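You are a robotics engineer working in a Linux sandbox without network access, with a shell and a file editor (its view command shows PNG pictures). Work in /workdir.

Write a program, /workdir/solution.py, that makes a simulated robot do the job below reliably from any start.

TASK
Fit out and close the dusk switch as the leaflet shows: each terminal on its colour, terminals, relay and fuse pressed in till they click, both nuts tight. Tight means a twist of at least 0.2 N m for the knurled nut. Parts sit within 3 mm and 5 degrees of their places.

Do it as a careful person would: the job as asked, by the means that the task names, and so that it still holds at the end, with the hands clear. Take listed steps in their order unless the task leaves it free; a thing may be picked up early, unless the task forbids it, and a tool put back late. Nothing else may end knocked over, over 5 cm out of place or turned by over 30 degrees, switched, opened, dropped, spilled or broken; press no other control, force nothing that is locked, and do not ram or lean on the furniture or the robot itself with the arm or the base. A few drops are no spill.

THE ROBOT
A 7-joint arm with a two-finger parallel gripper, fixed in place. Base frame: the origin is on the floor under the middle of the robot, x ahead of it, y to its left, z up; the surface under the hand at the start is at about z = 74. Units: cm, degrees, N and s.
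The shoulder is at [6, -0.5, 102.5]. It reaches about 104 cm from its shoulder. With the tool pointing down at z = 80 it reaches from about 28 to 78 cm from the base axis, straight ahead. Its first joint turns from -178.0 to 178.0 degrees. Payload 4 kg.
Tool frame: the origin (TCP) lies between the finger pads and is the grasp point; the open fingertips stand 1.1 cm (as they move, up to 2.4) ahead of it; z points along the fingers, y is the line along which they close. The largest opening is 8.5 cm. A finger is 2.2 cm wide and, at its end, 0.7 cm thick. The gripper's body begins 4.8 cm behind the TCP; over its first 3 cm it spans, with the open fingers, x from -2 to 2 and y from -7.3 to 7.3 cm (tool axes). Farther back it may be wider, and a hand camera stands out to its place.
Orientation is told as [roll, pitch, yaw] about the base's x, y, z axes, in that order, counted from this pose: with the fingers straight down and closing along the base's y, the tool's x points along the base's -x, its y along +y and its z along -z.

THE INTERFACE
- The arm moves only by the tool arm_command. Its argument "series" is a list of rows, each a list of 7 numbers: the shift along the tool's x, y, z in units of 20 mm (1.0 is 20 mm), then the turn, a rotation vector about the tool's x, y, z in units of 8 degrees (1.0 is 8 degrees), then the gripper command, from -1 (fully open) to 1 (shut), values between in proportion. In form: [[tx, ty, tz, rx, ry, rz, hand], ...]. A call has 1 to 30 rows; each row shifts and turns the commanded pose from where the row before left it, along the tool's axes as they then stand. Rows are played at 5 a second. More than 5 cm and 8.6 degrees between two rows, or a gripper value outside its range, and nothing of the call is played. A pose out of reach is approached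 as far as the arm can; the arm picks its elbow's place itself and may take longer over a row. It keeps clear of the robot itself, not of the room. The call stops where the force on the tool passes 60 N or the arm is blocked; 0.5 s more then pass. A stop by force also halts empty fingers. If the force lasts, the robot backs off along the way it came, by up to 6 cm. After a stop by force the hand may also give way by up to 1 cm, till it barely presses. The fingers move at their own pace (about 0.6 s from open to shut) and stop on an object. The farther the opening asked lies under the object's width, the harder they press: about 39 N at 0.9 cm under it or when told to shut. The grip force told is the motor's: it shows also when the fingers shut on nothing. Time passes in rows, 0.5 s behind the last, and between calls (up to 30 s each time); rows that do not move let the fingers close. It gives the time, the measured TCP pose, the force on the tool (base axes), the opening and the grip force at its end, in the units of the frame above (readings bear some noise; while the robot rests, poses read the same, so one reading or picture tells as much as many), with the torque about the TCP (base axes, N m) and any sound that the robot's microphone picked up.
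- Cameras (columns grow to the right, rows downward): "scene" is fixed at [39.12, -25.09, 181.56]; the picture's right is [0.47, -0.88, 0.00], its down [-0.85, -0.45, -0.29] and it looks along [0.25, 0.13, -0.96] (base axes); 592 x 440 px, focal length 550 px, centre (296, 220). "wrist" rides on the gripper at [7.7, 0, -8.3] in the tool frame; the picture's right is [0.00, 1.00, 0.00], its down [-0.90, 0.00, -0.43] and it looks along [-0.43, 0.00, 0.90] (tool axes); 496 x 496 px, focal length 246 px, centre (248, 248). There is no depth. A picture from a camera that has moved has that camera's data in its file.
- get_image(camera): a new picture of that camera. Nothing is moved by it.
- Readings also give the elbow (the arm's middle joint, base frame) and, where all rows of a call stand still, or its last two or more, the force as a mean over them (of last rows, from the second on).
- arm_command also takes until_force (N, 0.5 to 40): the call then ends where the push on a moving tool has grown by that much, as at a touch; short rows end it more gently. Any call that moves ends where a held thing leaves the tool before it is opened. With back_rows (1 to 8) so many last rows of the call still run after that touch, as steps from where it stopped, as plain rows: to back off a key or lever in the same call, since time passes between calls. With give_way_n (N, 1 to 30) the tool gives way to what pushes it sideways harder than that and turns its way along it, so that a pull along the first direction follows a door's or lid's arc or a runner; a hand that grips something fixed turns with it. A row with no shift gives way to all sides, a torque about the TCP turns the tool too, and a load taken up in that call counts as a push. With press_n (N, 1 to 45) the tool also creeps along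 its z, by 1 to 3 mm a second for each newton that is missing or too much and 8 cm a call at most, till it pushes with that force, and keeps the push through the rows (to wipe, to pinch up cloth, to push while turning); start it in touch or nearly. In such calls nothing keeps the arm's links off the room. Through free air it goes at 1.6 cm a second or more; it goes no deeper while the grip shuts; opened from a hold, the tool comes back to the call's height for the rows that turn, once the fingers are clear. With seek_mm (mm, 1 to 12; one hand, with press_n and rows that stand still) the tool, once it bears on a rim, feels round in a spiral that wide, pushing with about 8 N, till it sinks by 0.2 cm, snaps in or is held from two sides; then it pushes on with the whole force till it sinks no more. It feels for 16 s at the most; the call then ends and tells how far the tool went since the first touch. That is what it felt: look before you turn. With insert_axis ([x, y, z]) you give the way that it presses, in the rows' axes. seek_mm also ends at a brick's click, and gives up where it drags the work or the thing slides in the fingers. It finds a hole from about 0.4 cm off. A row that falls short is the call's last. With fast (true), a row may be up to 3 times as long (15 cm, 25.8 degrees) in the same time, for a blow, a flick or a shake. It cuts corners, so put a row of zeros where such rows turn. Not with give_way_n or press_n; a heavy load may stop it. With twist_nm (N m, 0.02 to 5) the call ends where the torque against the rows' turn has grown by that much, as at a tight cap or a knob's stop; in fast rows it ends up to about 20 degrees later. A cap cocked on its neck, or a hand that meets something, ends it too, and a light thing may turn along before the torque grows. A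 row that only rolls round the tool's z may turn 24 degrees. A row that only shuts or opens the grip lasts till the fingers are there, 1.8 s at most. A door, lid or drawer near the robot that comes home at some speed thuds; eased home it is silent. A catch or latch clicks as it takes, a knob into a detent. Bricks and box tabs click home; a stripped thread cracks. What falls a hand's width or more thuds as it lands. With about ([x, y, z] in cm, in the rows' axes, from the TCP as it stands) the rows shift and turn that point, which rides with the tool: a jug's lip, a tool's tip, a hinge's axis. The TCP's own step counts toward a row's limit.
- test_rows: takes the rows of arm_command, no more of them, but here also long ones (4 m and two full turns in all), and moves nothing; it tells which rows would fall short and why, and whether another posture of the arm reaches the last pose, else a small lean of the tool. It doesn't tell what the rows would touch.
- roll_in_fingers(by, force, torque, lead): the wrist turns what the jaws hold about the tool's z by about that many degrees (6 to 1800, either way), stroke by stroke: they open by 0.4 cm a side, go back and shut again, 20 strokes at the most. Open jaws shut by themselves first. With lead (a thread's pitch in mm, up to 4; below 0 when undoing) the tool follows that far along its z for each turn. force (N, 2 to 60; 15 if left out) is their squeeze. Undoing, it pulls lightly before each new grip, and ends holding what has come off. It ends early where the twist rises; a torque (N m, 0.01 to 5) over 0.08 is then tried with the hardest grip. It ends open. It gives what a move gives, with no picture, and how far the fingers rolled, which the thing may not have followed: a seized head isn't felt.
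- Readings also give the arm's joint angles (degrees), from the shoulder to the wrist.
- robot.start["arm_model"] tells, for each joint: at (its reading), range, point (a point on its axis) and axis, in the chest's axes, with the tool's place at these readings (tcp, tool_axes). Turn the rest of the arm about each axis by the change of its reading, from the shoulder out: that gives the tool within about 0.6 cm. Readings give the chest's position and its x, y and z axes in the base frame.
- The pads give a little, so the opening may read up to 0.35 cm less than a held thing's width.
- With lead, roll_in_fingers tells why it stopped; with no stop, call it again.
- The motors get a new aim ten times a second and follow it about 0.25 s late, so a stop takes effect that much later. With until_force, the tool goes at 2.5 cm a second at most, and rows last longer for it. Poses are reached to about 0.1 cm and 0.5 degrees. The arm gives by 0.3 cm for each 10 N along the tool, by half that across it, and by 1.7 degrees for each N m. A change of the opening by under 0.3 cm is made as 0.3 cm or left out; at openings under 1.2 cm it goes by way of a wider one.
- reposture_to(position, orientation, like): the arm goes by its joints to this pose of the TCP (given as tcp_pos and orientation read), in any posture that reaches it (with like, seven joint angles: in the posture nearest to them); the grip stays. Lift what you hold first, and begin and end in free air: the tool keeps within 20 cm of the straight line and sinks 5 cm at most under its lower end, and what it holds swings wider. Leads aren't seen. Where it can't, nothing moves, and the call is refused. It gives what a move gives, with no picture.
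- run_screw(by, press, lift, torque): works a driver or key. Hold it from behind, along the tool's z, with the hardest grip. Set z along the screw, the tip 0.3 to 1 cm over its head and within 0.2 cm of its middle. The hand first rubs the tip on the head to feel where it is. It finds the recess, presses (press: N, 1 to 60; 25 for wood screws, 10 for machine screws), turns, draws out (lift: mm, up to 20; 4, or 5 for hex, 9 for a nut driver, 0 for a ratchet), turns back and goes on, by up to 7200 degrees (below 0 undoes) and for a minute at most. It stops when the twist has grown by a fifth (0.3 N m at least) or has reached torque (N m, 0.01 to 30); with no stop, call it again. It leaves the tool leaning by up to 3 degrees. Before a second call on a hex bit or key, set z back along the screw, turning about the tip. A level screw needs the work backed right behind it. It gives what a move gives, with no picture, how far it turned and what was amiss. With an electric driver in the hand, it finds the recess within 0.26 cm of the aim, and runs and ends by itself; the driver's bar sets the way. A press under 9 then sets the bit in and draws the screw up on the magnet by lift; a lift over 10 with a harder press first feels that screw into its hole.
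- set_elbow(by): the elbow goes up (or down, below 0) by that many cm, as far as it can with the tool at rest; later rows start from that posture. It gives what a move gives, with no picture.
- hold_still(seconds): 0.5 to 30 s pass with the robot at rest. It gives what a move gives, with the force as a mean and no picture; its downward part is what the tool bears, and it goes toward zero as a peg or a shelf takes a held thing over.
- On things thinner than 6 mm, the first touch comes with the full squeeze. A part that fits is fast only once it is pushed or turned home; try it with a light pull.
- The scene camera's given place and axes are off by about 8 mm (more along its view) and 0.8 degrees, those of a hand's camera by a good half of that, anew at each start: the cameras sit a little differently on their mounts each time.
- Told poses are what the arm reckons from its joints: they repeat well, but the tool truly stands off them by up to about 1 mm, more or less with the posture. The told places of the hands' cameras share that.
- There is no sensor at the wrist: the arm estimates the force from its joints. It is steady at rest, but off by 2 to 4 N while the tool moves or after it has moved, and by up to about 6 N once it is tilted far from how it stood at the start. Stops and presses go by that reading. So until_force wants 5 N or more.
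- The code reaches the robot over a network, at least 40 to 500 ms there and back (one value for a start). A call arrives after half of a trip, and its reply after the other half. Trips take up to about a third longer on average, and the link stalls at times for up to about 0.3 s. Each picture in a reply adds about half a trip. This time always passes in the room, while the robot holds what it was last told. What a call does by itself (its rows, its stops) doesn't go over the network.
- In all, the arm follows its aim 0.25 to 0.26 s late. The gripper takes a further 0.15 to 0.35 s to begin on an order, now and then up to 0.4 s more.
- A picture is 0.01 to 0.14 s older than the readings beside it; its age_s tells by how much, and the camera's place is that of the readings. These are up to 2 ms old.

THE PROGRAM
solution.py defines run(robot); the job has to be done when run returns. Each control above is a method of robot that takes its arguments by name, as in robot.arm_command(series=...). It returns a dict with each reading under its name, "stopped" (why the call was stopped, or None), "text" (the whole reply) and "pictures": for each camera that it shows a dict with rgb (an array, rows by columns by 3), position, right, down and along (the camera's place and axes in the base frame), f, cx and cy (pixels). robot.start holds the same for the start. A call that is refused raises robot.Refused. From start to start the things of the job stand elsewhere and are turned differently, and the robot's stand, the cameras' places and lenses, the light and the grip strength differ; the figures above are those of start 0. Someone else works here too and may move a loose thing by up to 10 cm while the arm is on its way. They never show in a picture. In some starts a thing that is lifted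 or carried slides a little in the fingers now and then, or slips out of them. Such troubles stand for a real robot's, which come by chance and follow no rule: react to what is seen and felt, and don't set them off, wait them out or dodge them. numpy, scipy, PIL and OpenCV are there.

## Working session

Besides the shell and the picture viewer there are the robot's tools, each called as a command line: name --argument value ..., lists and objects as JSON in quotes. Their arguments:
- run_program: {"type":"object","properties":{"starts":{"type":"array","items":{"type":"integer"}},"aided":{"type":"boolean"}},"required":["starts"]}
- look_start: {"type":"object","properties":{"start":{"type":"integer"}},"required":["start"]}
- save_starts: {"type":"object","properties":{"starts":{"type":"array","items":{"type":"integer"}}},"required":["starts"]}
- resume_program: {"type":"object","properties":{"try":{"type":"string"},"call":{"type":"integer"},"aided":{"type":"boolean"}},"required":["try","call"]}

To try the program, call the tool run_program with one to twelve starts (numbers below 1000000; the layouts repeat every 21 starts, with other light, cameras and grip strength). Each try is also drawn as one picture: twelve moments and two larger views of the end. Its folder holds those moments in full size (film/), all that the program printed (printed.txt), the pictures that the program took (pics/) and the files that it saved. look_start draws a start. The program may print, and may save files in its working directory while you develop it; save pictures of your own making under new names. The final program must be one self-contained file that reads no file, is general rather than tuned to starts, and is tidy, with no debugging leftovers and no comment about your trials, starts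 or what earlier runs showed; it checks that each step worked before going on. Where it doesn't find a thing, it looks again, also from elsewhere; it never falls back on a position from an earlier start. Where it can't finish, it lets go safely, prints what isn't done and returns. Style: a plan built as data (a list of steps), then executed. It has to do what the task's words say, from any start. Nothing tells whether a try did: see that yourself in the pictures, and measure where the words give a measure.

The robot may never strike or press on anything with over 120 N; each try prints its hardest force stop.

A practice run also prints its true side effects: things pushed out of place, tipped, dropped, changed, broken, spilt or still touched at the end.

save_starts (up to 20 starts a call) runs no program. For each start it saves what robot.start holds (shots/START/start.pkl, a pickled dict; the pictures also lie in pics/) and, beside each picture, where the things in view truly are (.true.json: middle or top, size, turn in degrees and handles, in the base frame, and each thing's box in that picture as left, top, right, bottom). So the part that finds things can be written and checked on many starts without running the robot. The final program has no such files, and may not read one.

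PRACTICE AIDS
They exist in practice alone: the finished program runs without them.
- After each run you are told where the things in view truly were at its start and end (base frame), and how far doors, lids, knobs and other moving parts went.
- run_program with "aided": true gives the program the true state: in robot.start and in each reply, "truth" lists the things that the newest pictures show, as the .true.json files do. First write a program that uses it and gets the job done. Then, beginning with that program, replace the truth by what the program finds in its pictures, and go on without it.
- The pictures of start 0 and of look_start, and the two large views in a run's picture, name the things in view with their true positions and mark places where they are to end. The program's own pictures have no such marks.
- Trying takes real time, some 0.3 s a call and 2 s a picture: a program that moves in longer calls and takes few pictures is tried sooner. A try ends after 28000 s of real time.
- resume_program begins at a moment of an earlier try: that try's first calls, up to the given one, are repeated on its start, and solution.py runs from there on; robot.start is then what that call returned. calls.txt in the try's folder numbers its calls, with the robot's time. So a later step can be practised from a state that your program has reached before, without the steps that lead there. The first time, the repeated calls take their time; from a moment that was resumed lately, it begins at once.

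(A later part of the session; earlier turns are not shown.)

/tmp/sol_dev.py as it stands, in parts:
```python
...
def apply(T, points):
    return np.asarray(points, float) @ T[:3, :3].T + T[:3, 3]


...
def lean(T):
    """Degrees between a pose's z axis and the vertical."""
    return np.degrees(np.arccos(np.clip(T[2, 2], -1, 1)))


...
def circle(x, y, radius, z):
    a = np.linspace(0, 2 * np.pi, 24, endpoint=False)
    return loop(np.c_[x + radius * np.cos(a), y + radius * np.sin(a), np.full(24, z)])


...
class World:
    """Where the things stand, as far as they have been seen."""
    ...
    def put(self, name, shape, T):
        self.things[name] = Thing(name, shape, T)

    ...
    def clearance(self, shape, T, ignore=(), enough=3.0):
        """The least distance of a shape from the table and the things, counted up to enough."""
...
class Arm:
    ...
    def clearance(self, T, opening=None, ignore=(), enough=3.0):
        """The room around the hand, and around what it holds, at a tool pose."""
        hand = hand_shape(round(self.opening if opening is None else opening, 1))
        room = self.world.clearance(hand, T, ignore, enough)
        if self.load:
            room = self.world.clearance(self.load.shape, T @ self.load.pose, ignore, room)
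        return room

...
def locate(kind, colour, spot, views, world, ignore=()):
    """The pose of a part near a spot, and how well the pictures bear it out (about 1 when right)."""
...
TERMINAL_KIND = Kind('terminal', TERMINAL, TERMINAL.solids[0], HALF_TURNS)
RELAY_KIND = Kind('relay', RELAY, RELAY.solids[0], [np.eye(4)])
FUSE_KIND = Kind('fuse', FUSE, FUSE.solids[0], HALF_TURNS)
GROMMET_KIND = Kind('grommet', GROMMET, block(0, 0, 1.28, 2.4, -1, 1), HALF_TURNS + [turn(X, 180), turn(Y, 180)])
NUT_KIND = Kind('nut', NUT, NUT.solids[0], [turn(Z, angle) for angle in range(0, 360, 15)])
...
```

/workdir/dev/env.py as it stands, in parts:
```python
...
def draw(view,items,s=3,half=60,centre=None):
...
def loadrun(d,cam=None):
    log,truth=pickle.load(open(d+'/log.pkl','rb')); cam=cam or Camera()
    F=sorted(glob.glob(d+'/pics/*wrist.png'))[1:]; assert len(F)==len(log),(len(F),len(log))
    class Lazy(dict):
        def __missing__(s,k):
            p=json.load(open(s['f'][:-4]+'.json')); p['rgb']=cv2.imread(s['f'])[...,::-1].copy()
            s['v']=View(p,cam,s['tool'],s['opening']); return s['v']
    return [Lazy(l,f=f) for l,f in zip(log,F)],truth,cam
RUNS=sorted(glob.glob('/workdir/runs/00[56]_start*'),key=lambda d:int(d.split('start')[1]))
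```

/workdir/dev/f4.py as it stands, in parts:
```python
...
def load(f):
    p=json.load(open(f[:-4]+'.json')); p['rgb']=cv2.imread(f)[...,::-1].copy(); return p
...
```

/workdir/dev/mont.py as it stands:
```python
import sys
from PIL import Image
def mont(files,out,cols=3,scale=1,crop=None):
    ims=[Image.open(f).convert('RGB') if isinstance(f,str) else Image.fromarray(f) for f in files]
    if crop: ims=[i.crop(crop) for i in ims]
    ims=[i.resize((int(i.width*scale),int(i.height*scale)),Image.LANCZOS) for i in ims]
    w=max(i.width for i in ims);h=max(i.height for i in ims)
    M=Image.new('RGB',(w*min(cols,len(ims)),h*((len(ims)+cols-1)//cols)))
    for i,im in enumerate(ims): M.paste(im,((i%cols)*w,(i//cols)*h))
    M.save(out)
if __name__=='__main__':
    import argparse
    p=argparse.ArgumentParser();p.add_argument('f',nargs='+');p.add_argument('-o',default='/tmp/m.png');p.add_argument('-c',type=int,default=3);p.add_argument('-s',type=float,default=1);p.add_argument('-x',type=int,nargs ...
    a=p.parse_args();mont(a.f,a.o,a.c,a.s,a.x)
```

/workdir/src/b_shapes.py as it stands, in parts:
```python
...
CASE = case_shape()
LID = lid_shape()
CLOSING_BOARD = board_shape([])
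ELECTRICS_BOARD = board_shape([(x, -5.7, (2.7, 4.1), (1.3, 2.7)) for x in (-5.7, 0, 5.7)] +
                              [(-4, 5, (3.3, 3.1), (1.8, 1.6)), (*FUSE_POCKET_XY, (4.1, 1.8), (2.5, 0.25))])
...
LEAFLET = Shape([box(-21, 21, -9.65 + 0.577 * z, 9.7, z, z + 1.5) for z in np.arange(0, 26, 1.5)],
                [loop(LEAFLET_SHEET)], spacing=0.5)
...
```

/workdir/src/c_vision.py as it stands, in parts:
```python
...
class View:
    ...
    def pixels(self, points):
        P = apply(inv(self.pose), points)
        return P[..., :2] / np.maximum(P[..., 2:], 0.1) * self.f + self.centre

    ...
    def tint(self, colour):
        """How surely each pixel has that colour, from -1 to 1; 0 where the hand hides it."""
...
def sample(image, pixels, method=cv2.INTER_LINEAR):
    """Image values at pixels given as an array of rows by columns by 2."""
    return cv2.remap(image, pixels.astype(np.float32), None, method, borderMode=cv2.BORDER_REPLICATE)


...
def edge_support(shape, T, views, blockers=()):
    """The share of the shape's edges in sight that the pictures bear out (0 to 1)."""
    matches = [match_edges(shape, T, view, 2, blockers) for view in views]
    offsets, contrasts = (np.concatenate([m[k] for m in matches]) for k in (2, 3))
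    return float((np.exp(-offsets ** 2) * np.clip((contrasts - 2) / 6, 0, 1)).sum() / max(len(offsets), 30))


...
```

```bash
cd /workdir && cat src/e_find.py dev/env.py dev/x_collect.py dev/build.py
```

```text
# ----------------------------------------------------------------------------- finding things in pictures
GRID = 0.4
GRID_POINTS = np.stack(np.meshgrid(np.arange(24, 104, GRID), np.arange(-90, 56, GRID), [0.0], indexing='ij'), -1)[:, :, 0]
CUBE_TURNS = [pose(R) for R in Rotation.create_group('O').as_matrix()]


def top_view(views, colour, height, blockers=()):
    """A map of one colour on a level plane, as the mean over the pictures; NaN where none shows the place."""
    points = GRID_POINTS + height * Z
    total, count = np.zeros((2, *points.shape[:2]))
    for view in views:
        pixels = view.pixels(points)
        steep = view.eye[2] - height > 0.5 * np.linalg.norm(points - view.eye, axis=2)
        seen = view.shows(pixels) & steep
        for thing in blockers:
            seen &= sample(shadow(view, thing.shape.corners, thing.pose), pixels, cv2.INTER_NEAREST) == 0
        total += sample(view.tint(colour), pixels) * seen
        count += seen
    return np.where(count > 0, total / np.maximum(count, 1), np.nan)


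def shadow(view, corners, T):
    """The mask of a convex thing in a picture."""
    mask = np.zeros_like(view.free)
    points = apply(T, corners)
    points = points[apply(inv(view.pose), points)[:, 2] > 1]
    if len(points):
        cv2.fillConvexPoly(mask, cv2.convexHull(np.round(8 * view.pixels(points)).astype(np.int32)), 1, shift=3)
    return mask


def peaks(field, apart, least):
    """Grid indices of the highest local maxima of a map."""
    found = np.argwhere((field == ndimage.maximum_filter(field, int(2 * apart / GRID) | 1)) & (field > least))
    kept = []
    for index in sorted(map(tuple, found), key=lambda index: -field[index]):
        if all(np.hypot(*np.subtract(index, other)) * GRID > apart for other in kept):
            kept.append(index)
    return kept


def find_rectangles(field, size, count=3):
    """Places and yaws at which a rectangle of that size stands out most from a map."""
    field = np.nan_to_num(field, nan=-0.3).astype(np.float32)
    reach = int((np.hypot(*size) / 2 + 2.5) / GRID)
    u, v = np.mgrid[-reach:reach + 1, -reach:reach + 1] * GRID
    yaws, scores = np.arange(0, 180, 4), []
    for c, s in zip(np.cos(np.radians(yaws)), np.sin(np.radians(yaws))):
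        outside = np.maximum(np.abs(c * u + s * v) - size[0] / 2, np.abs(c * v - s * u) - size[1] / 2)
        inner, ring = outside < 0, (outside > 0) & (outside < 2)
        kernel = (inner / inner.sum() - ring / ring.sum()).astype(np.float32)
        scores.append(cv2.filter2D(field, -1, kernel, borderType=cv2.BORDER_REPLICATE))
    best, which = np.max(scores, axis=0), np.argmax(scores, axis=0)
    return [(*GRID_POINTS[index][:2], yaws[which[index]]) for index in peaks(best, 3, 0.5)[:count]]


def best_fit(shape, guesses, views, freedom=FLAT, blockers=()):
    """The best borne out of the poses fitted from several guesses, and its support."""
    fits = [fit_edges(shape, T, views, freedom, (9, 7, 5, 4, 3, 2, 2, 1.5), blockers) for T in guesses]
    return max(((edge_support(shape, T, views, blockers), T) for T in fits), key=lambda fit: fit[0], default=(0, None))


def find_leaflet(views):
    """The leaflet's pose and how well it stands out, by its pale sheet, which faces the robot."""
    across, up = (g.ravel() for g in np.meshgrid(np.linspace(-0.06, 1.06, 29), np.linspace(-0.12, 0.7, 12)))
    foot, right, top = LEAFLET_SHEET[0], LEAFLET_SHEET[1] - LEAFLET_SHEET[0], LEAFLET_SHEET[3] - LEAFLET_SHEET[0]
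    points = foot + np.outer(across, right) + np.outer(up, top)
    inside = (across > 0) & (across < 1) & (up > 0)
    weights = np.where(inside, 1 / inside.sum(), -1 / (~inside).sum())
    places = np.array(list(itertools.product(np.arange(70, 112, 1.5), np.arange(-60, 30, 1.5), [TABLE])))
    guesses = []
    for yaw in range(-110, -69, 5):
        spots = places[:, None] + apply(turn(Z, yaw), points)
        scores = sum(sample(view.tint('pale'), view.pixels(spots)) @ weights for view in views) / len(views)
        guesses.append((scores.max(), flat_pose(*places[scores.argmax()], yaw)))
    return best_fit(LEAFLET, [T for _, T in sorted(guesses, key=lambda guess: -guess[0])[:3]], views)


@dataclass(eq=False)
class Kind:
    """A sort of small part. Its frame has its origin in the middle of its body and z up when it is fitted."""
    name: str
    shape: Shape
    body: np.ndarray
    twins: list
    marks: np.ndarray = None

    def skin(self):
        """Points spread evenly over the body, and their normals scaled by the area each stands for."""
        corners = outline(self.body)[:, 0]
        hull = ConvexHull(corners)
        triangles = corners[hull.simplices]
        areas = np.linalg.norm(np.cross(triangles[:, 1] - triangles[:, 0], triangles[:, 2] - triangles[:, 0]), axis=1)
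        count, rng = 260, np.random.default_rng(0)
        which = np.searchsorted(np.cumsum(areas), (np.arange(count) + 0.5) / count * areas.sum())
        points = np.einsum('nk,nkj->nj', rng.dirichlet(np.ones(3), count), triangles[which])
        return points, hull.equations[which, :3] * hull.area / count

    def same(self, A, B, distance, angle):
        """Whether two poses of the part differ by less than so much, its symmetries allowed for."""
        return any(np.less(gap(A @ twin, B), (distance, angle)).all() for twin in self.twins)


def coverage(kind, rotations, places, views, colour):
    """For many poses: the body's area in the pictures that has the colour, less the area that hasn't."""
    points, normals = kind.skin
    points = np.einsum('nij,mj->nmi', rotations, points) + places[:, None]
    total = 0
    for view in views:
        facing = np.maximum(unit(view.eye - places[0]) @ rotations @ normals.T, 0)
        total = total + (sample(view.tint(colour), view.pixels(points)) * facing).sum(1)
    return total / len(views)


def rough_pose(kind, spot, views, colour):
    """A random search for the pose in which the part's body covers most of its colour."""
    rng, count = np.random.default_rng(1), 1500
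    leaning = rng.normal(size=(count, 3)) * (0.4, 0.4, 0) * (rng.random((count, 1)) < 0.4)
    rotations = (Rotation.from_rotvec(leaning).as_matrix() @ spin(Z, rng.uniform(0, 2 * np.pi, count))
                 @ np.array(CUBE_TURNS)[rng.integers(24, size=count), :3, :3])
    places = spot + rng.normal(size=(count, 3)) * (0.45, 0.45, 0.7)
    for spread in (0.3, 0.22, 0.16, 0.11, 0.08, 0.05):
        best = np.argsort(-coverage(kind, rotations, places, views, colour))[:40]
        parents = np.r_[best, rng.choice(best, 460)]
        noise = rng.normal(size=(500, 6)) * spread * (np.arange(500) >= 40)[:, None]
        rotations = Rotation.from_rotvec(0.6 * noise[:, 3:]).as_matrix() @ rotations[parents]
        places = places[parents] + noise[:, :3]
    best = coverage(kind, rotations, places, views, colour).argmax()
    return pose(rotations[best], places[best])


def colour_support(kind, T, views, colour):
    """How well the body's outline parts the colour from its surroundings (-1 to 1)."""
    corners, scores = outline(kind.body)[:, 0], []
    for view in views:
        inside = shadow(view, corners, T) & view.free
        ring = shadow(view, corners * (1 + 0.4 / kind.body[3:6]), T) & view.free & ~inside
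        if inside.sum() > 20 and ring.sum() > 20:
            scores.append((view.tint(colour)[inside > 0].mean() - view.tint(colour)[ring > 0].mean()) / 2)
    return np.mean(scores) if scores else -1


def mark_support(kind, T, views):
    """Whether the marks on the part's top stand out from the plain places beside them (-1 to 1, 0 if unseen)."""
    if kind.marks is None:
        return 0
    contrasts, weights = [], []
    for view in views:
        pixels = view.pixels(apply(T, kind.marks))
        facing = unit(view.eye - apply(T, kind.marks[0, 0])) @ T[:3, 2]
        if facing > 0.2 and view.shows(pixels).all():
            marked, plain = np.log(sample(view.rgb, pixels) + 10).mean(1)
            contrasts.append(np.linalg.norm(marked - plain))
            weights.append(facing ** 2)
    return np.clip(np.average(contrasts, weights=weights) / 0.2 - 1, -1, 1) if weights else 0


def locate(kind, colour, spot, views, world, ignore=()):
    """The pose of a part near a spot, and how well the pictures bear it out (about 1 when right)."""
    blockers = [thing for thing in world.others(*ignore) if thing.name in ('case', 'lid', 'electrics board')]
    rough = rough_pose(kind, spot, views, colour)
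    rough = fit_edges(kind.shape, rough, views, FREE, (4, 3, 2), blockers)

    def merit(T):
        floating = abs(world.clearance(kind.shape, T, ignore))
        return (0.8 * edge_support(kind.shape, T, views, blockers) + 0.6 * colour_support(kind, T, views, colour)
                + 0.1 * mark_support(kind, T, views) - 0.3 * np.clip(floating - 0.2, 0, 1))

    guesses = []
    for T in (rough @ cube for cube in CUBE_TURNS):
        if not any(kind.same(T, other, 1, 20) for other in guesses):
            guesses.append(T)
    cover = coverage(kind, np.array(guesses)[:, :3, :3], np.array(guesses)[:, :3, 3], views, colour)
    fits = [fit_edges(kind.shape, T, views, FREE, (4, 3, 2, 1.5), blockers)
            for T, covered in zip(guesses, cover) if covered >= cover.max() - 0.3 * abs(cover.max())]
    return max(((merit(T), T) for T in fits), key=lambda fit: fit[0])


HALF_TURNS = [np.eye(4), turn(Z, 180)]
TERMINAL_KIND = Kind('terminal', TERMINAL, TERMINAL.solids[0], HALF_TURNS)
RELAY_KIND = Kind('relay', RELAY, RELAY.solids[0], [np.eye(4)])
FUSE_KIND = Kind('fuse', FUSE, FUSE.solids[0], HALF_TURNS)
GROMMET_KIND = Kind('grommet', GROMMET, block(0, 0, 1.28, 2.4, -1, 1), HALF_TURNS + [turn(X, 180), turn(Y, 180)])
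NUT_KIND = Kind('nut', NUT, NUT.solids[0], [turn(Z, angle) for angle in range(0, 360, 15)])
KINDS = {'red': [TERMINAL_KIND], 'yellow': [TERMINAL_KIND, NUT_KIND], 'black': [TERMINAL_KIND, GROMMET_KIND],
         'blue': [RELAY_KIND], 'green': [FUSE_KIND]}
import sys,pickle,glob,json,time,os; sys.path.insert(0,'/workdir/dev')
import build; open('/tmp/sol_dev.py','w').write(build.source()); sys.path.insert(0,'/tmp')
sys.dont_write_bytecode=True
from sol_dev import *
import sol_dev as S
from mont import mont
np.set_printoptions(precision=2,suppress=True,linewidth=170)
def draw(view,items,s=3,half=60,centre=None):
    c=view.pixels(items[0][1][:3,3] if centre is None else np.array(centre,float))
    A=np.array([[s,0,(half-c[0])*s],[0,s,(half-c[1])*s]])
    im=cv2.warpAffine(np.clip(view.rgb*(0.75+0.25*view.free[...,None]),0,255).astype('u1'),A,(int(2*half*s),int(2*half*s)),flags=cv2.INTER_CUBIC)
    for sh,T in items:
        P,_=sh.seen_from(apply(inv(T),view.eye))
        for u in view.pixels(apply(T,P))@A[:,:2].T+A[:,2]:
            cv2.circle(im,tuple(np.round(np.clip(u,-1e4,1e4)).astype(int)),0 if s<4 else 1,(255,0,255),-1)
    return im
def loadrun(d,cam=None):
    log,truth=pickle.load(open(d+'/log.pkl','rb')); cam=cam or Camera()
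    F=sorted(glob.glob(d+'/pics/*wrist.png'))[1:]; assert len(F)==len(log),(len(F),len(log))
    class Lazy(dict):
        def __missing__(s,k):
            p=json.load(open(s['f'][:-4]+'.json')); p['rgb']=cv2.imread(s['f'])[...,::-1].copy()
            s['v']=View(p,cam,s['tool'],s['opening']); return s['v']
    return [Lazy(l,f=f) for l,f in zip(log,F)],truth,cam
RUNS=sorted(glob.glob('/workdir/runs/00[56]_start*'),key=lambda d:int(d.split('start')[1]))
import pickle,time
def run(robot):
    w=World(); a=Arm(robot,w); log=[]; tr={}
    def note(t):
        for x in t or []:
            tr[(x['name'],*np.round(np.array(x['centre'])))]=x
    note(robot.start['truth'])
    def look(tag,*args):
        t0=time.process_time(); v=a.look(*args)
        if v is None: print('none',tag,args[1]); return
        log.append(dict(tag=tag,tool=v.tool,opening=a.opening,q=a.joints,cpu=time.process_time()-t0)); note(a.rest(1).get('truth'))
    by=lambda n:[x for x in tr.values() if x['name']==n]
    a.reposture(np.array([np.clip(heading(a.tool[:3,3]),-30,30),15,0,88,0,77,90. if a.joints[6]>0 else -90.]))
    look('over',(66,-12,74),180,28,46,(-20,0,20,160,180,200))
    c=by('dusk switch case')[0]; C=np.array([*c['centre'][:2],74])
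    look('over',C+(16,0,0),180,42,46,(-20,0,20,160,180,200))
    w.put('case',CASE,flat_pose(*C,c['yaw']))
    note(robot.get_image(camera='scene').get('truth'))
    l=by('dusk switch leaflet')
    w.put('leaflet',LEAFLET,flat_pose(*l[0]['centre'][:2],74,l[0]['yaw']) if l else flat_pose(C[0]+23,C[1],74,-90))
    for x in by('sensor lid'): w.put('lid',LID,flat_pose(*x['centre'][:2],74.9,x['yaw']))
    for b,s,d,r in((180,30,22,300),(90,22,21,40),(0,10,21,130),(270,22,24,220)):
        look('case',C+(0,0,2),b,s,d,(r-20,r,r+20))
    for side in(1,-1):
        for b,r in((200,(80,90,100)),(160,(260,270,280))):
            look('survey',C+(2,25*side,0),b,14,36,r)
    for x in list(tr.values()):
        if x['name'] in('dusk switch case','closing board','dusk switch leaflet'): continue
        big=x['size'][0]>10
        for b in(180,90,0,270)[:2 if big else 4]:
            look((x['name'],*x['centre']),x['centre'],b+(0 if not big else 30),30,24 if big else 17)
    pickle.dump((log,list(tr.values())),open('log.pkl','wb'))
    print(len(log),'cpu',round(sum(l['cpu'] for l in log)),bool(l))
import glob,sys
def source(extra=()):
    return '\n\n'.join(open(f).read() for f in sorted(glob.glob('/workdir/src/*.py'))+list(extra))
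if __name__=='__main__':
    open('/workdir/solution.py','w').write(source(sys.argv[1:]))
```

```bash
cd /workdir && cat dev/mont.py dev/dimfit.py && cat > /tmp/t.py <<'E'
from env import *
L,truth,cam=loadrun(RUNS[0])
for t in truth: print(t)
E
cd dev && cp /tmp/t.py t_.py && python3 t_.py | cut -c1-420
```

```text
import sys
from PIL import Image
def mont(files,out,cols=3,scale=1,crop=None):
    ims=[Image.open(f).convert('RGB') if isinstance(f,str) else Image.fromarray(f) for f in files]
    if crop: ims=[i.crop(crop) for i in ims]
    ims=[i.resize((int(i.width*scale),int(i.height*scale)),Image.LANCZOS) for i in ims]
    w=max(i.width for i in ims);h=max(i.height for i in ims)
    M=Image.new('RGB',(w*min(cols,len(ims)),h*((len(ims)+cols-1)//cols)))
    for i,im in enumerate(ims): M.paste(im,((i%cols)*w,(i//cols)*h))
    M.save(out)
if __name__=='__main__':
    import argparse
    p=argparse.ArgumentParser();p.add_argument('f',nargs='+');p.add_argument('-o',default='/tmp/m.png');p.add_argument('-c',type=int,default=3);p.add_argument('-s',type=float,default=1);p.add_argument('-x',type=int,nargs=4)
    a=p.parse_args();mont(a.f,a.o,a.c,a.s,a.x)
import sys,pickle;sys.path.insert(0,'/workdir/dev')
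exec(open('/workdir/src/00_head.py').read());exec(open('/workdir/src/a_geom.py').read())
from scipy.optimize import least_squares
from mont import mont
np.set_printoptions(precision=3,suppress=True,linewidth=160)
def cam(pic):
    R=np.array([pic['right'],pic['down'],pic['along']]).T
    return pose(Rotation.from_matrix(R).as_matrix(),pic['position'])
def proj(P,f=246.5,k=0):
    u=P[:,:2]/P[:,2:]; u=u*(1+k*(u**2).sum(1))[:,None]
    return u*f+247.5
def search(img,uv,n,r):
    s=np.arange(-r-1,r+1.01,0.5); t=np.c_[-n[:,1],n[:,0]]
    acc=0
    for o in(-1,0,1):
        q=(uv[:,None]+s[None,:,None]*n[:,None]+o*t[:,None]).astype('f4')
        acc=acc+cv2.remap(img,q[...,0],q[...,1],cv2.INTER_CUBIC,borderMode=cv2.BORDER_REPLICATE)
    g=np.linalg.norm(acc[:,2:]-acc[:,:-2],axis=2)/3; s=s[1:-1]
    pk=(g[:,1:-1]>=g[:,2:])&(g[:,1:-1]>g[:,:-2])
    sc=g[:,1:-1]*pk*np.exp(-(s[1:-1]/r)**2*1.5); i=sc.argmax(1)+1; j=np.arange(len(i))
    a,b,c=g[j,i-1],g[j,i],g[j,i+1]
    return s[i]+0.25*(a-c)/np.minimum(a-2*b+c,-1e-6),b*(sc.max(1)>0)
def fingermask(pic):
    m=(cv2.GaussianBlur(pic['rgb'],(0,0),1).max(2)<50).astype('u1'); m[:280]=0
    n,l=cv2.connectedComponents(m); m=np.isin(l,[v for v in np.unique(l[-3]) if v]).astype('u1')
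    return cv2.dilate(m,np.ones((31,31)))>0
def dimfit(groups,build,dims,free,radii=(8,6,4,3,2,2,1.5),mount=True,lens=False,dof=(0,1,5),verbose=True,thr=6):
    # groups: dict(views=[pic], T=pose, D=mount correction)
    dims=dict(dims); lensp=np.zeros(4)
    for g in groups:
        g['img']=[cv2.GaussianBlur(v['rgb'].astype('f4'),(0,0),0.6) for v in g['views']]; g['m']=[fingermask(v) for v in g['views']]; g['C']=[cam(v) for v in g['views']]
    pr=lambda P,l:proj(P,246.5+l[0],l[1])+l[2:]
    for it,r in enumerate(radii):
        S=build(dims); obs=[]
        for gi,g in enumerate(groups):
            for vi,img in enumerate(g['img']):
                M=inv(g['C'][vi]@g['D'])@g['T']; eye=inv(M)[:3,3]
                idx=np.nonzero(~S.hides(eye,S.points))[0]
                uv=pr(apply(M,S.points[idx]),lensp); d=pr(apply(M,S.points[idx]+0.1*S.tangents[idx]),lensp)-uv
                L=np.linalg.norm(d,axis=1); n=np.c_[-d[:,1],d[:,0]]/L[:,None]
                ok=(uv>5).all(1)&(uv<490).all(1)&(L>0.3); ok[ok]=~g['m'][vi][uv[ok,1].astype(int),uv[ok,0].astype(int)]
                idx,uv,n=idx[ok],uv[ok],n[ok]
                off,st=search(img,uv,n,r); ok=st>thr
                obs.append((gi,vi,idx[ok],(uv+off[:,None]*n)[ok],n[ok],np.sqrt(np.minimum(st[ok],30)/30)))
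        fr=free if it>0 else []
        def unpack(x):
            dd=dict(dims);dd.update({k:dims[k]+v for k,v in zip(fr,x)}); x=x[len(fr):]; out=[]
            for gi,g in enumerate(groups):
                d=np.zeros(6); d[list(g.get('dof',dof))]=x[gi*12:gi*12+6][list(g.get('dof',dof))]
                out.append((nudge(g['T'],d*[1,1,1,.1,.1,.1]),g['D']@nudge(np.eye(4),x[gi*12+6:gi*12+12]*[1,1,1,.05,.05,.05]*mount)))
            return dd,out,lensp+x[-4:]*[10,.1,5,5]*lens
        def res(x,split=False):
            dd,out,l=unpack(x); E=build(dd).edges if fr else S.edges
            P=E[S.owner,0]+S.part[:,None]*(E[S.owner,1]-E[S.owner,0])
            rr=[((pr(apply(inv(groups[gi]['C'][vi]@out[gi][1])@out[gi][0],P[idx]),l)-q)*n).sum(1)*w for gi,vi,idx,q,n,w in obs]
            return rr if split else np.concatenate(rr+[x*0.5])
        o=least_squares(res,np.zeros(len(fr)+12*len(groups)+4),loss='cauchy',f_scale=r/4,max_nfev=6,diff_step=None)
        rr=res(o.x,True); dims,out,lensp=unpack(o.x)
        for g,(T,D) in zip(groups,out): g['T'],g['D']=T,D
    if verbose:
        print('med',np.array([np.median(np.abs(r)) for r in rr]),'lens',lensp)
        print({k:round(float(dims[k]),3) for k in free})
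        for g in groups: print(g['T'][:3,3],round(heading(g['T'][:3,0]),2),round(lean(g['T']),2),'mount',g['D'][:3,3],np.degrees(Rotation.from_matrix(g['D'][:3,:3]).as_rotvec()))
    return dims
def draw(pic,D,S,T,s=3,half=130):
    M=inv(cam(pic)@D)@T; P,_=S.seen_from(inv(M)[:3,3]); uv=proj(apply(M,P)); c=proj(apply(M,[[0,0,0.]]))[0]
    A=np.array([[s,0,(half-c[0])*s],[0,s,(half-c[1])*s]])
    im=cv2.warpAffine(pic['rgb'],A,(2*half*s,2*half*s),flags=cv2.INTER_CUBIC)
    for u in uv@A[:,:2].T+A[:,2]: cv2.circle(im,tuple(np.round(u).astype(int)),1,(255,0,255),-1)
    return im
{'name': 'dusk switch case', 'centre': [59.5, -12.5, 78.0], 'size': [17.0, 13.6, 8.1], 'yaw': -118.0, 'tilt': 0, 'foot_top_z': [74.0, 82.1]}
{'name': 'slide-in grommet', 'centre': [62.0, -26.2, 75.2], 'size': [1.3, 2.4, 2.0], 'yaw': -175.0, 'tilt': 90, 'foot_top_z': [74.0, 76.4]}
{'name': 'slide-in grommet', 'centre': [72.8, -29.3, 75.9], 'size': [1.3, 2.4, 2.0], 'yaw': -15.0, 'tilt': 0, 'foot_top_z': [74.9, 76.9]}
{'name': 'sensor lid', 'centre': [72.8, -45.7, 77.6], 'size': [14.0, 13.5, 5.5], 'yaw': 102.0, 'tilt': 0, 'foot_top_z': [74.9, 80.4]}
{'name': 'rail terminal', 'centre': [63.9, 22.9, 75.2], 'size': [1.2, 2.6, 3.0], 'yaw': 89.0, 'tilt': 90, 'foot_top_z': [74.0, 76.3]}
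{'name': 'rail terminal', 'centre': [73.4, 11.9, 75.5], 'size': [1.2, 2.6, 3.0], 'yaw': -27.0, 'tilt': 90, 'foot_top_z': [74.9, 76.1]}
{'name': 'rail terminal', 'centre': [72.1, 7.4, 75.5], 'size': [1.2, 2.6, 3.0], 'yaw': 88.0, 'tilt': 90, 'foot_top_z': [74.9, 76.1]}
{'name': 'plug-in relay', 'centre': [64.3, 17.7, 76.0], 'size': [2.6, 2.2, 3.8], 'yaw': 46.0, 'tilt': 90, 'foot_top_z': [74.9, 77.1]}
{'name': 'plug-in fuse', 'centre': [58.7, 12.3, 76.5], 'size': [2.9, 0.9, 3.2], 'yaw': -91.0, 'tilt': 0, 'foot_top_z': [74.9, 78.1]}
{'name': 'knurled nut', 'centre': [49.1, -28.7, 75.1], 'size': [2.6, 2.6, 1.5], 'yaw': -100.0, 'tilt': 42, 'foot_top_z': [73.5, 76.7]}
{'name': 'knurled nut', 'centre': [58.5, -33.9, 75.6], 'size': [2.6, 2.6, 1.5], 'yaw': 85.0, 'tilt': 0, 'foot_top_z': [74.9, 76.4]}
{'name': 'electrics board', 'centre': [63.5, 11.1, 75.0], 'size': [22.0, 28.0, 2.0], 'yaw': -91.0, 'tilt': 0, 'foot_top_z': [74.0, 76.0]}
{'name': 'dusk switch leaflet', 'centre': [91.1, -12.1, 87.3], 'size': [42.0, 19.3, 26.5], 'yaw': -90.0, 'tilt': 0, 'foot_top_z': [74.0, 100.5]}
{'name': 'closing board', 'centre': [64.0, -39.0, 74.4], 'size': [22.0, 28.0, 0.9], 'yaw': -90.0, 'tilt': 0, 'foot_top_z': [74.0, 74.9]}
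```

View /workdir/start0/pics/000_scene.png

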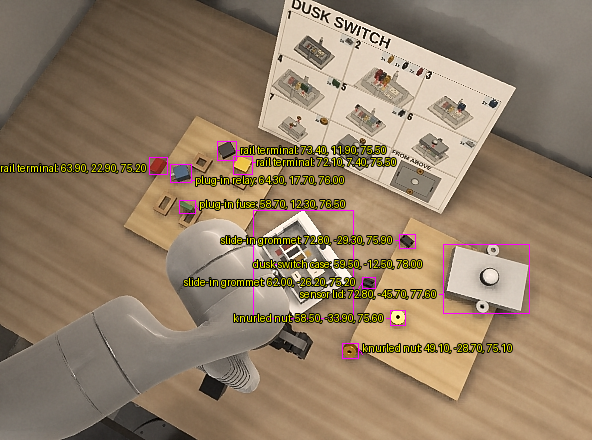

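```bash
cd /workdir/dev && cat tbig.py | head -50; python3 - <<'E'
import pickle,numpy as np
np.set_printoptions(precision=2,suppress=True)
b=pickle.load(open('big.pkl','rb'))
k=list(b)[0]; print(k,b[k][1],list(b[k][2]))
E
```

```text
from env import *
cal=pickle.load(open('cal.pkl','rb')); out={}
for d in RUNS:
    L,tr,cam=loadrun(d); t0=time.time()
    tru={x['name']:x for x in tr}
    def err(n,s,T,per=360):
        x=tru.get(n)
        if T is None: return n[:7]+' NONE'
        return f"{n[:7]} {s:.2f} "+(f"{np.linalg.norm(T[:2,3]-x['centre'][:2]):.2f} {(heading(T[:3,0])-x['yaw']+per/2)%per-per/2:.1f} |" if x else '? |')
    O=[l['v'] for l in L if l['tag']=='over']
    cam.balance(O[0],GRID_POINTS[20:130:3,::3].reshape(-1,3)+TABLE*Z); g0=cam.grey.copy()
    s,LT=find_leaflet(O); msg=[err('dusk switch leaflet',s,LT)]; leaf=Thing('leaflet',LEAFLET,LT)
    G=[flat_pose(x,y,TABLE,yaw+h) for x,y,yaw in find_rectangles(top_view(O[:1],'pale',75.5,[leaf]),(17,13.6)) for h in(0,90,180,270)]
    s,T=best_fit(CASE,G,O[:1]); msg+=[err('dusk switch case',s,T)]
    cam.seat,T=cal[d]; case=Thing('case',CASE,T)
    V=[l['v'] for l in L if l['tag']=='case']
    cam.balance(V[2],apply(T,[(r*np.cos(a),r*np.sin(a),0) for a in np.arange(0,6.3,.1) for r in(11,12)]))
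    SV=[l['v'] for l in L if l['tag']=='survey']+O[:1]
    w=World(); w.put('case',CASE,T); w.put('leaflet',LEAFLET,LT)
    G=[flat_pose(x,y,TABLE+BOARD_TOP,yaw) for x,y,yaw in find_rectangles(top_view(SV,'pale',77.7,[leaf,case]),(14,9))]
    s,T=best_fit(LID,G,SV,(3,3,.5,.1,.1,.5)); msg+=[err('sensor lid',s,T,180),f'{lean(T):.1f}']; w.put('lid',LID,T)
    R=find_rectangles(top_view(SV,'board',74.9,w.others()),(22,28),4)
    s,T=best_fit(ELECTRICS_BOARD,[flat_pose(x,y,TABLE,yaw+h) for x,y,yaw in R for h in(0,180)],SV,blockers=w.others()); msg+=[err('electrics board',s,T)]; w.put('electrics board',ELECTRICS_BOARD,T)
    s,T=best_fit(CLOSING_BOARD,[flat_pose(x,y,TABLE,yaw) for x,y,yaw in R if np.hypot(x-T[0,3],y-T[1,3])>20],SV,blockers=w.others()); msg+=[err('closing board',s,T,180)]; w.put('closing board',CLOSING_BOARD,T)
    print(d[-7:],*msg,(g0/cam.grey),round(time.time()-t0))
    out[d]=(cam.seat,cam.grey,{k:t.pose for k,t in w.things.items()})
pickle.dump(out,open('big.pkl','wb'))
/workdir/runs/005_start0 [114.21 114.57 112.25] ['case', 'leaflet', 'lid', 'electrics board', 'closing board']
```

```bash
cd /workdir/dev && cat >> env.py <<'E'
SHAPES={'case':CASE,'leaflet':LEAFLET,'lid':LID,'electrics board':ELECTRICS_BOARD,'closing board':CLOSING_BOARD}
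def setup(d):
    L,tr,cam=loadrun(d); seat,grey,P=pickle.load(open('/workdir/dev/big.pkl','rb'))[d]; cam.seat,cam.grey=seat,grey
    w=World()
    for k,T in P.items(): w.put(k,SHAPES[k],T)
    return L,tr,cam,w
NAMES={'rail terminal':(TERMINAL_KIND,['red','yellow','black']),'plug-in relay':(RELAY_KIND,['blue']),'plug-in fuse':(FUSE_KIND,['green']),'slide-in grommet':(GROMMET_KIND,['black']),'knurled nut':(NUT_KIND,['yellow'])}
E
cat > tloc.py <<'E'
from env import *
out={}
try: out=pickle.load(open('loc.pkl','rb'))
except: pass
want=sys.argv[1].split(',')
for d in RUNS:
    if len(sys.argv)>2 and d.split('start')[1] not in sys.argv[2].split(','): continue
    L,tr,cam,w=setup(d)
    for tag in dict.fromkeys(l['tag'] for l in L if isinstance(l['tag'],tuple)):
        if tag[0] not in NAMES or not any(x in tag[0] for x in want): continue
        V=[l['v'] for l in L if l['tag']==tag]; kind,cols=NAMES[tag[0]]; c=np.array(tag[1:])
        x=[t for t in tr if t['name']==tag[0] and np.allclose(t['centre'],c,atol=.6)][0]
        sc=[np.mean([sample(v.tint(k),v.pixels(c[None,None]+np.random.default_rng(0).normal(size=(1,50,3))*.3)).mean() for v in V]) for k in cols]
        col=cols[int(np.argmax(sc))]; t0=time.time()
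        m,T=locate(kind,col,c+[.3,-.3,0],V,w)
        mid=apply(T,(kind.shape.low+kind.shape.high)/2)
        out[d,tag]=(col,m,T)
        print(d.split('start')[1],kind.name,col,len(V),f'{max(sc):.1f} m={m:.2f} e={edge_support(kind.shape,T,V):.2f}',mid-c,'tilt',x['tilt'],round(lean(T)),'cl %.2f'%w.clearance(kind.shape,T),'%.1fs'%(time.time()-t0))
pickle.dump(out,open('loc.pkl','wb'))
E
python3 tloc.py relay,fuse
```

```text
0 relay blue 4 1.0 m=0.65 e=0.32 [ 0.51  0.19 -0.17] tilt 90 34 cl -0.11 1.1s
0 fuse green 4 0.8 m=1.06 e=0.67 [-0.08  0.    0.05] tilt 0 0 cl 0.04 0.5s
1 relay blue 4 1.0 m=0.54 e=0.19 [ 0.69  0.86 -0.09] tilt 90 59 cl -0.17 1.3s
1 fuse green 4 1.0 m=1.14 e=0.77 [ 0.1  -0.04  0.08] tilt 90 90 cl 0.04 0.5s
3 relay blue 3 1.0 m=0.74 e=0.39 [ 0.02  0.18 -0.08] tilt 90 34 cl -0.07 0.7s
3 fuse green 4 0.7 m=1.01 e=0.67 [-0.08  0.14 -0.05] tilt 90 91 cl -0.10 0.4s
4 relay blue 3 0.9 m=0.68 e=0.34 [-0.38 -0.85 -0.08] tilt 90 31 cl -0.09 0.5s
4 fuse green 4 1.0 m=1.10 e=0.69 [ 0.   -0.11  0.02] tilt 90 90 cl -0.05 0.4s
5 relay blue 3 0.8 m=1.05 e=0.71 [ 0.02 -0.11  0.11] tilt 90 89 cl 0.08 1.1s
5 fuse green 4 0.9 m=1.15 e=0.79 [ 0.06 -0.08  0.1 ] tilt 90 90 cl 0.06 0.4s
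6 relay blue 4 1.0 m=0.61 e=0.27 [ 0.47 -0.29  0.01] tilt 90 29 cl -0.00 0.8s
6 fuse green 4 1.0 m=1.12 e=0.74 [-0.02  0.13  0.12] tilt 90 90 cl -0.06 0.4s
8 relay blue 4 1.0 m=0.78 e=0.44 [-0.04  0.03 -0.04] tilt 90 70 cl -0.29 1.0s
8 fuse green 4 1.0 m=1.11 e=0.73 [0.09 0.   0.07] tilt 90 92 cl -0.03 0.4s
9 relay blue 3 1.0 m=0.80 e=0.45 [ 0.08  0.99 -0.07] tilt 90 69 cl -0.29 0.9s
9 fuse green 4 0.7 m=0.99 e=0.65 [-0.04 -0.05  0.04] tilt 90 92 cl -0.04 0.4s
12 relay blue 4 1.0 m=0.70 e=0.35 [-0.4  -0.87 -0.1 ] tilt 90 32 cl -0.10 1.1s
12 fuse green 4 1.0 m=1.11 e=0.74 [-0.04 -0.06  0.05] tilt 90 91 cl 0.01 0.4s
13 relay blue 4 1.0 m=0.68 e=0.32 [ 0.27 -0.88 -0.22] tilt 90 32 cl -0.19 1.2s
13 fuse green 4 0.9 m=1.16 e=0.78 [-0.08 -0.04  0.03] tilt 90 90 cl 0.01 0.5s
16 relay blue 4 0.9 m=0.61 e=0.33 [ 0.79  0.23 -0.09] tilt 90 52 cl -0.42 1.1s
16 fuse green 4 1.0 m=1.08 e=0.72 [-0.01  0.06  0.12] tilt 90 89 cl 0.09 0.5s
19 relay blue 4 1.0 m=0.61 e=0.31 [-0.22  0.57 -0.19] tilt 90 36 cl -0.28 0.9s
19 fuse green 4 1.0 m=1.12 e=0.74 [-0.02 -0.06  0.04] tilt 90 90 cl 0.01 0.4s
```

```bash
cd /workdir/dev && cat > show.py <<'E'
from env import *
out=pickle.load(open('loc.pkl','rb')); ims=[]
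for spec in sys.argv[1:]:
    n,st,*k=spec.split(':'); d=[r for r in RUNS if r.endswith('start'+st)][0]
    L,tr,cam,w=setup(d)
    tags=[t for (r,t) in out if r==d and n in t[0]]
    for tag in tags if not k else [tags[int(k[0])]]:
        col,m,T=out[d,tag]; V=[l['v'] for l in L if l['tag']==tag]
        row=[draw(v,[(NAMES[tag[0]][0].shape,T)] if not os.environ.get('RAW') else [],3.5,45,T[:3,3]) for v in V]
        ims+=row+[row[0]*0]*(4-len(row))
mont(ims,'/tmp/m.png',4)
E
python3 show.py relay:5 relay:1 fuse:13 fuse:0
```

```text
(no output)
```

View /tmp/m.png

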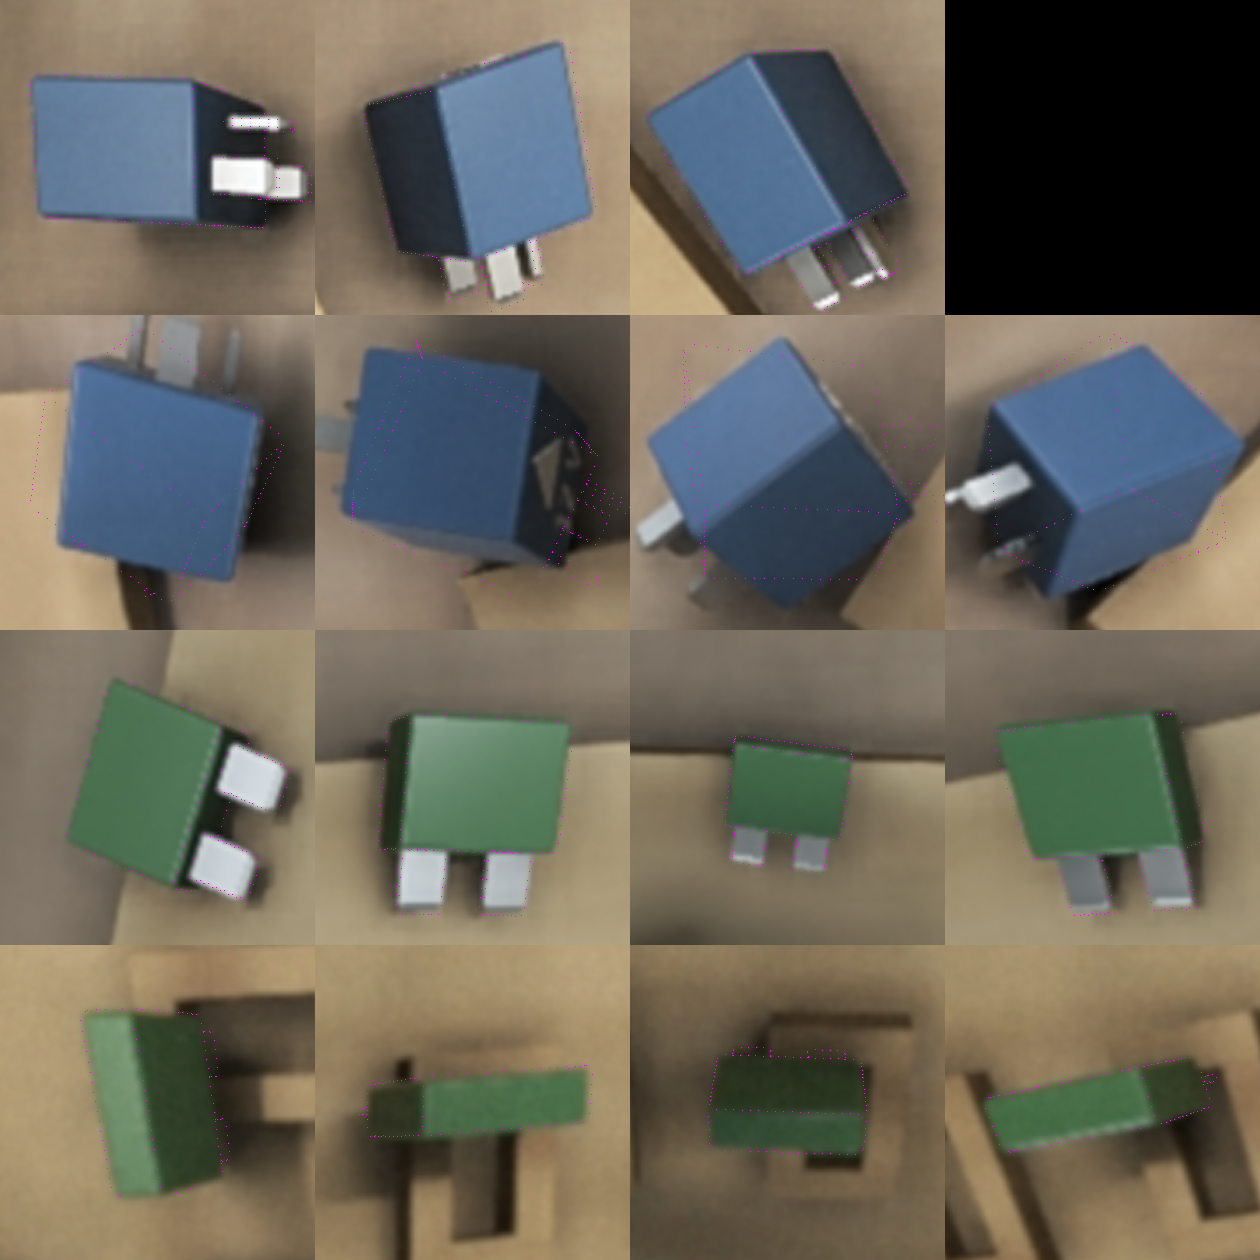

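```bash
cd /workdir/dev && cat > tboard.py <<'E'
from env import *
ims=[]
for st in sys.argv[1:]:
    d=[r for r in RUNS if r.endswith('start'+st)][0]
    L,tr,cam,w=setup(d); B=w.things['electrics board'].pose
    V=[l['v'] for l in L if isinstance(l['tag'],tuple) and l['tag'][0]=='electrics board']
    for v in V:
        xs,ys=np.meshgrid(np.arange(-12,12,.04),np.arange(10,-10,-.04))
        P=apply(B,np.stack([xs,ys,xs*0+2.0],-1))
        im=np.clip(sample(v.rgb,v.pixels(P),cv2.INTER_CUBIC)*1.2,0,255).astype('u1')
        for x in range(-12,12,2):
            for y in range(-10,10,2): cv2.circle(im,(int((x+12)/.04),int((10-y)/.04)),2 if x or y else 4,(255,0,255),-1)
        ims.append(im)
mont(ims,'/tmp/m.png',2)
E
python3 tboard.py 13 0
```

```text
(no output)
```

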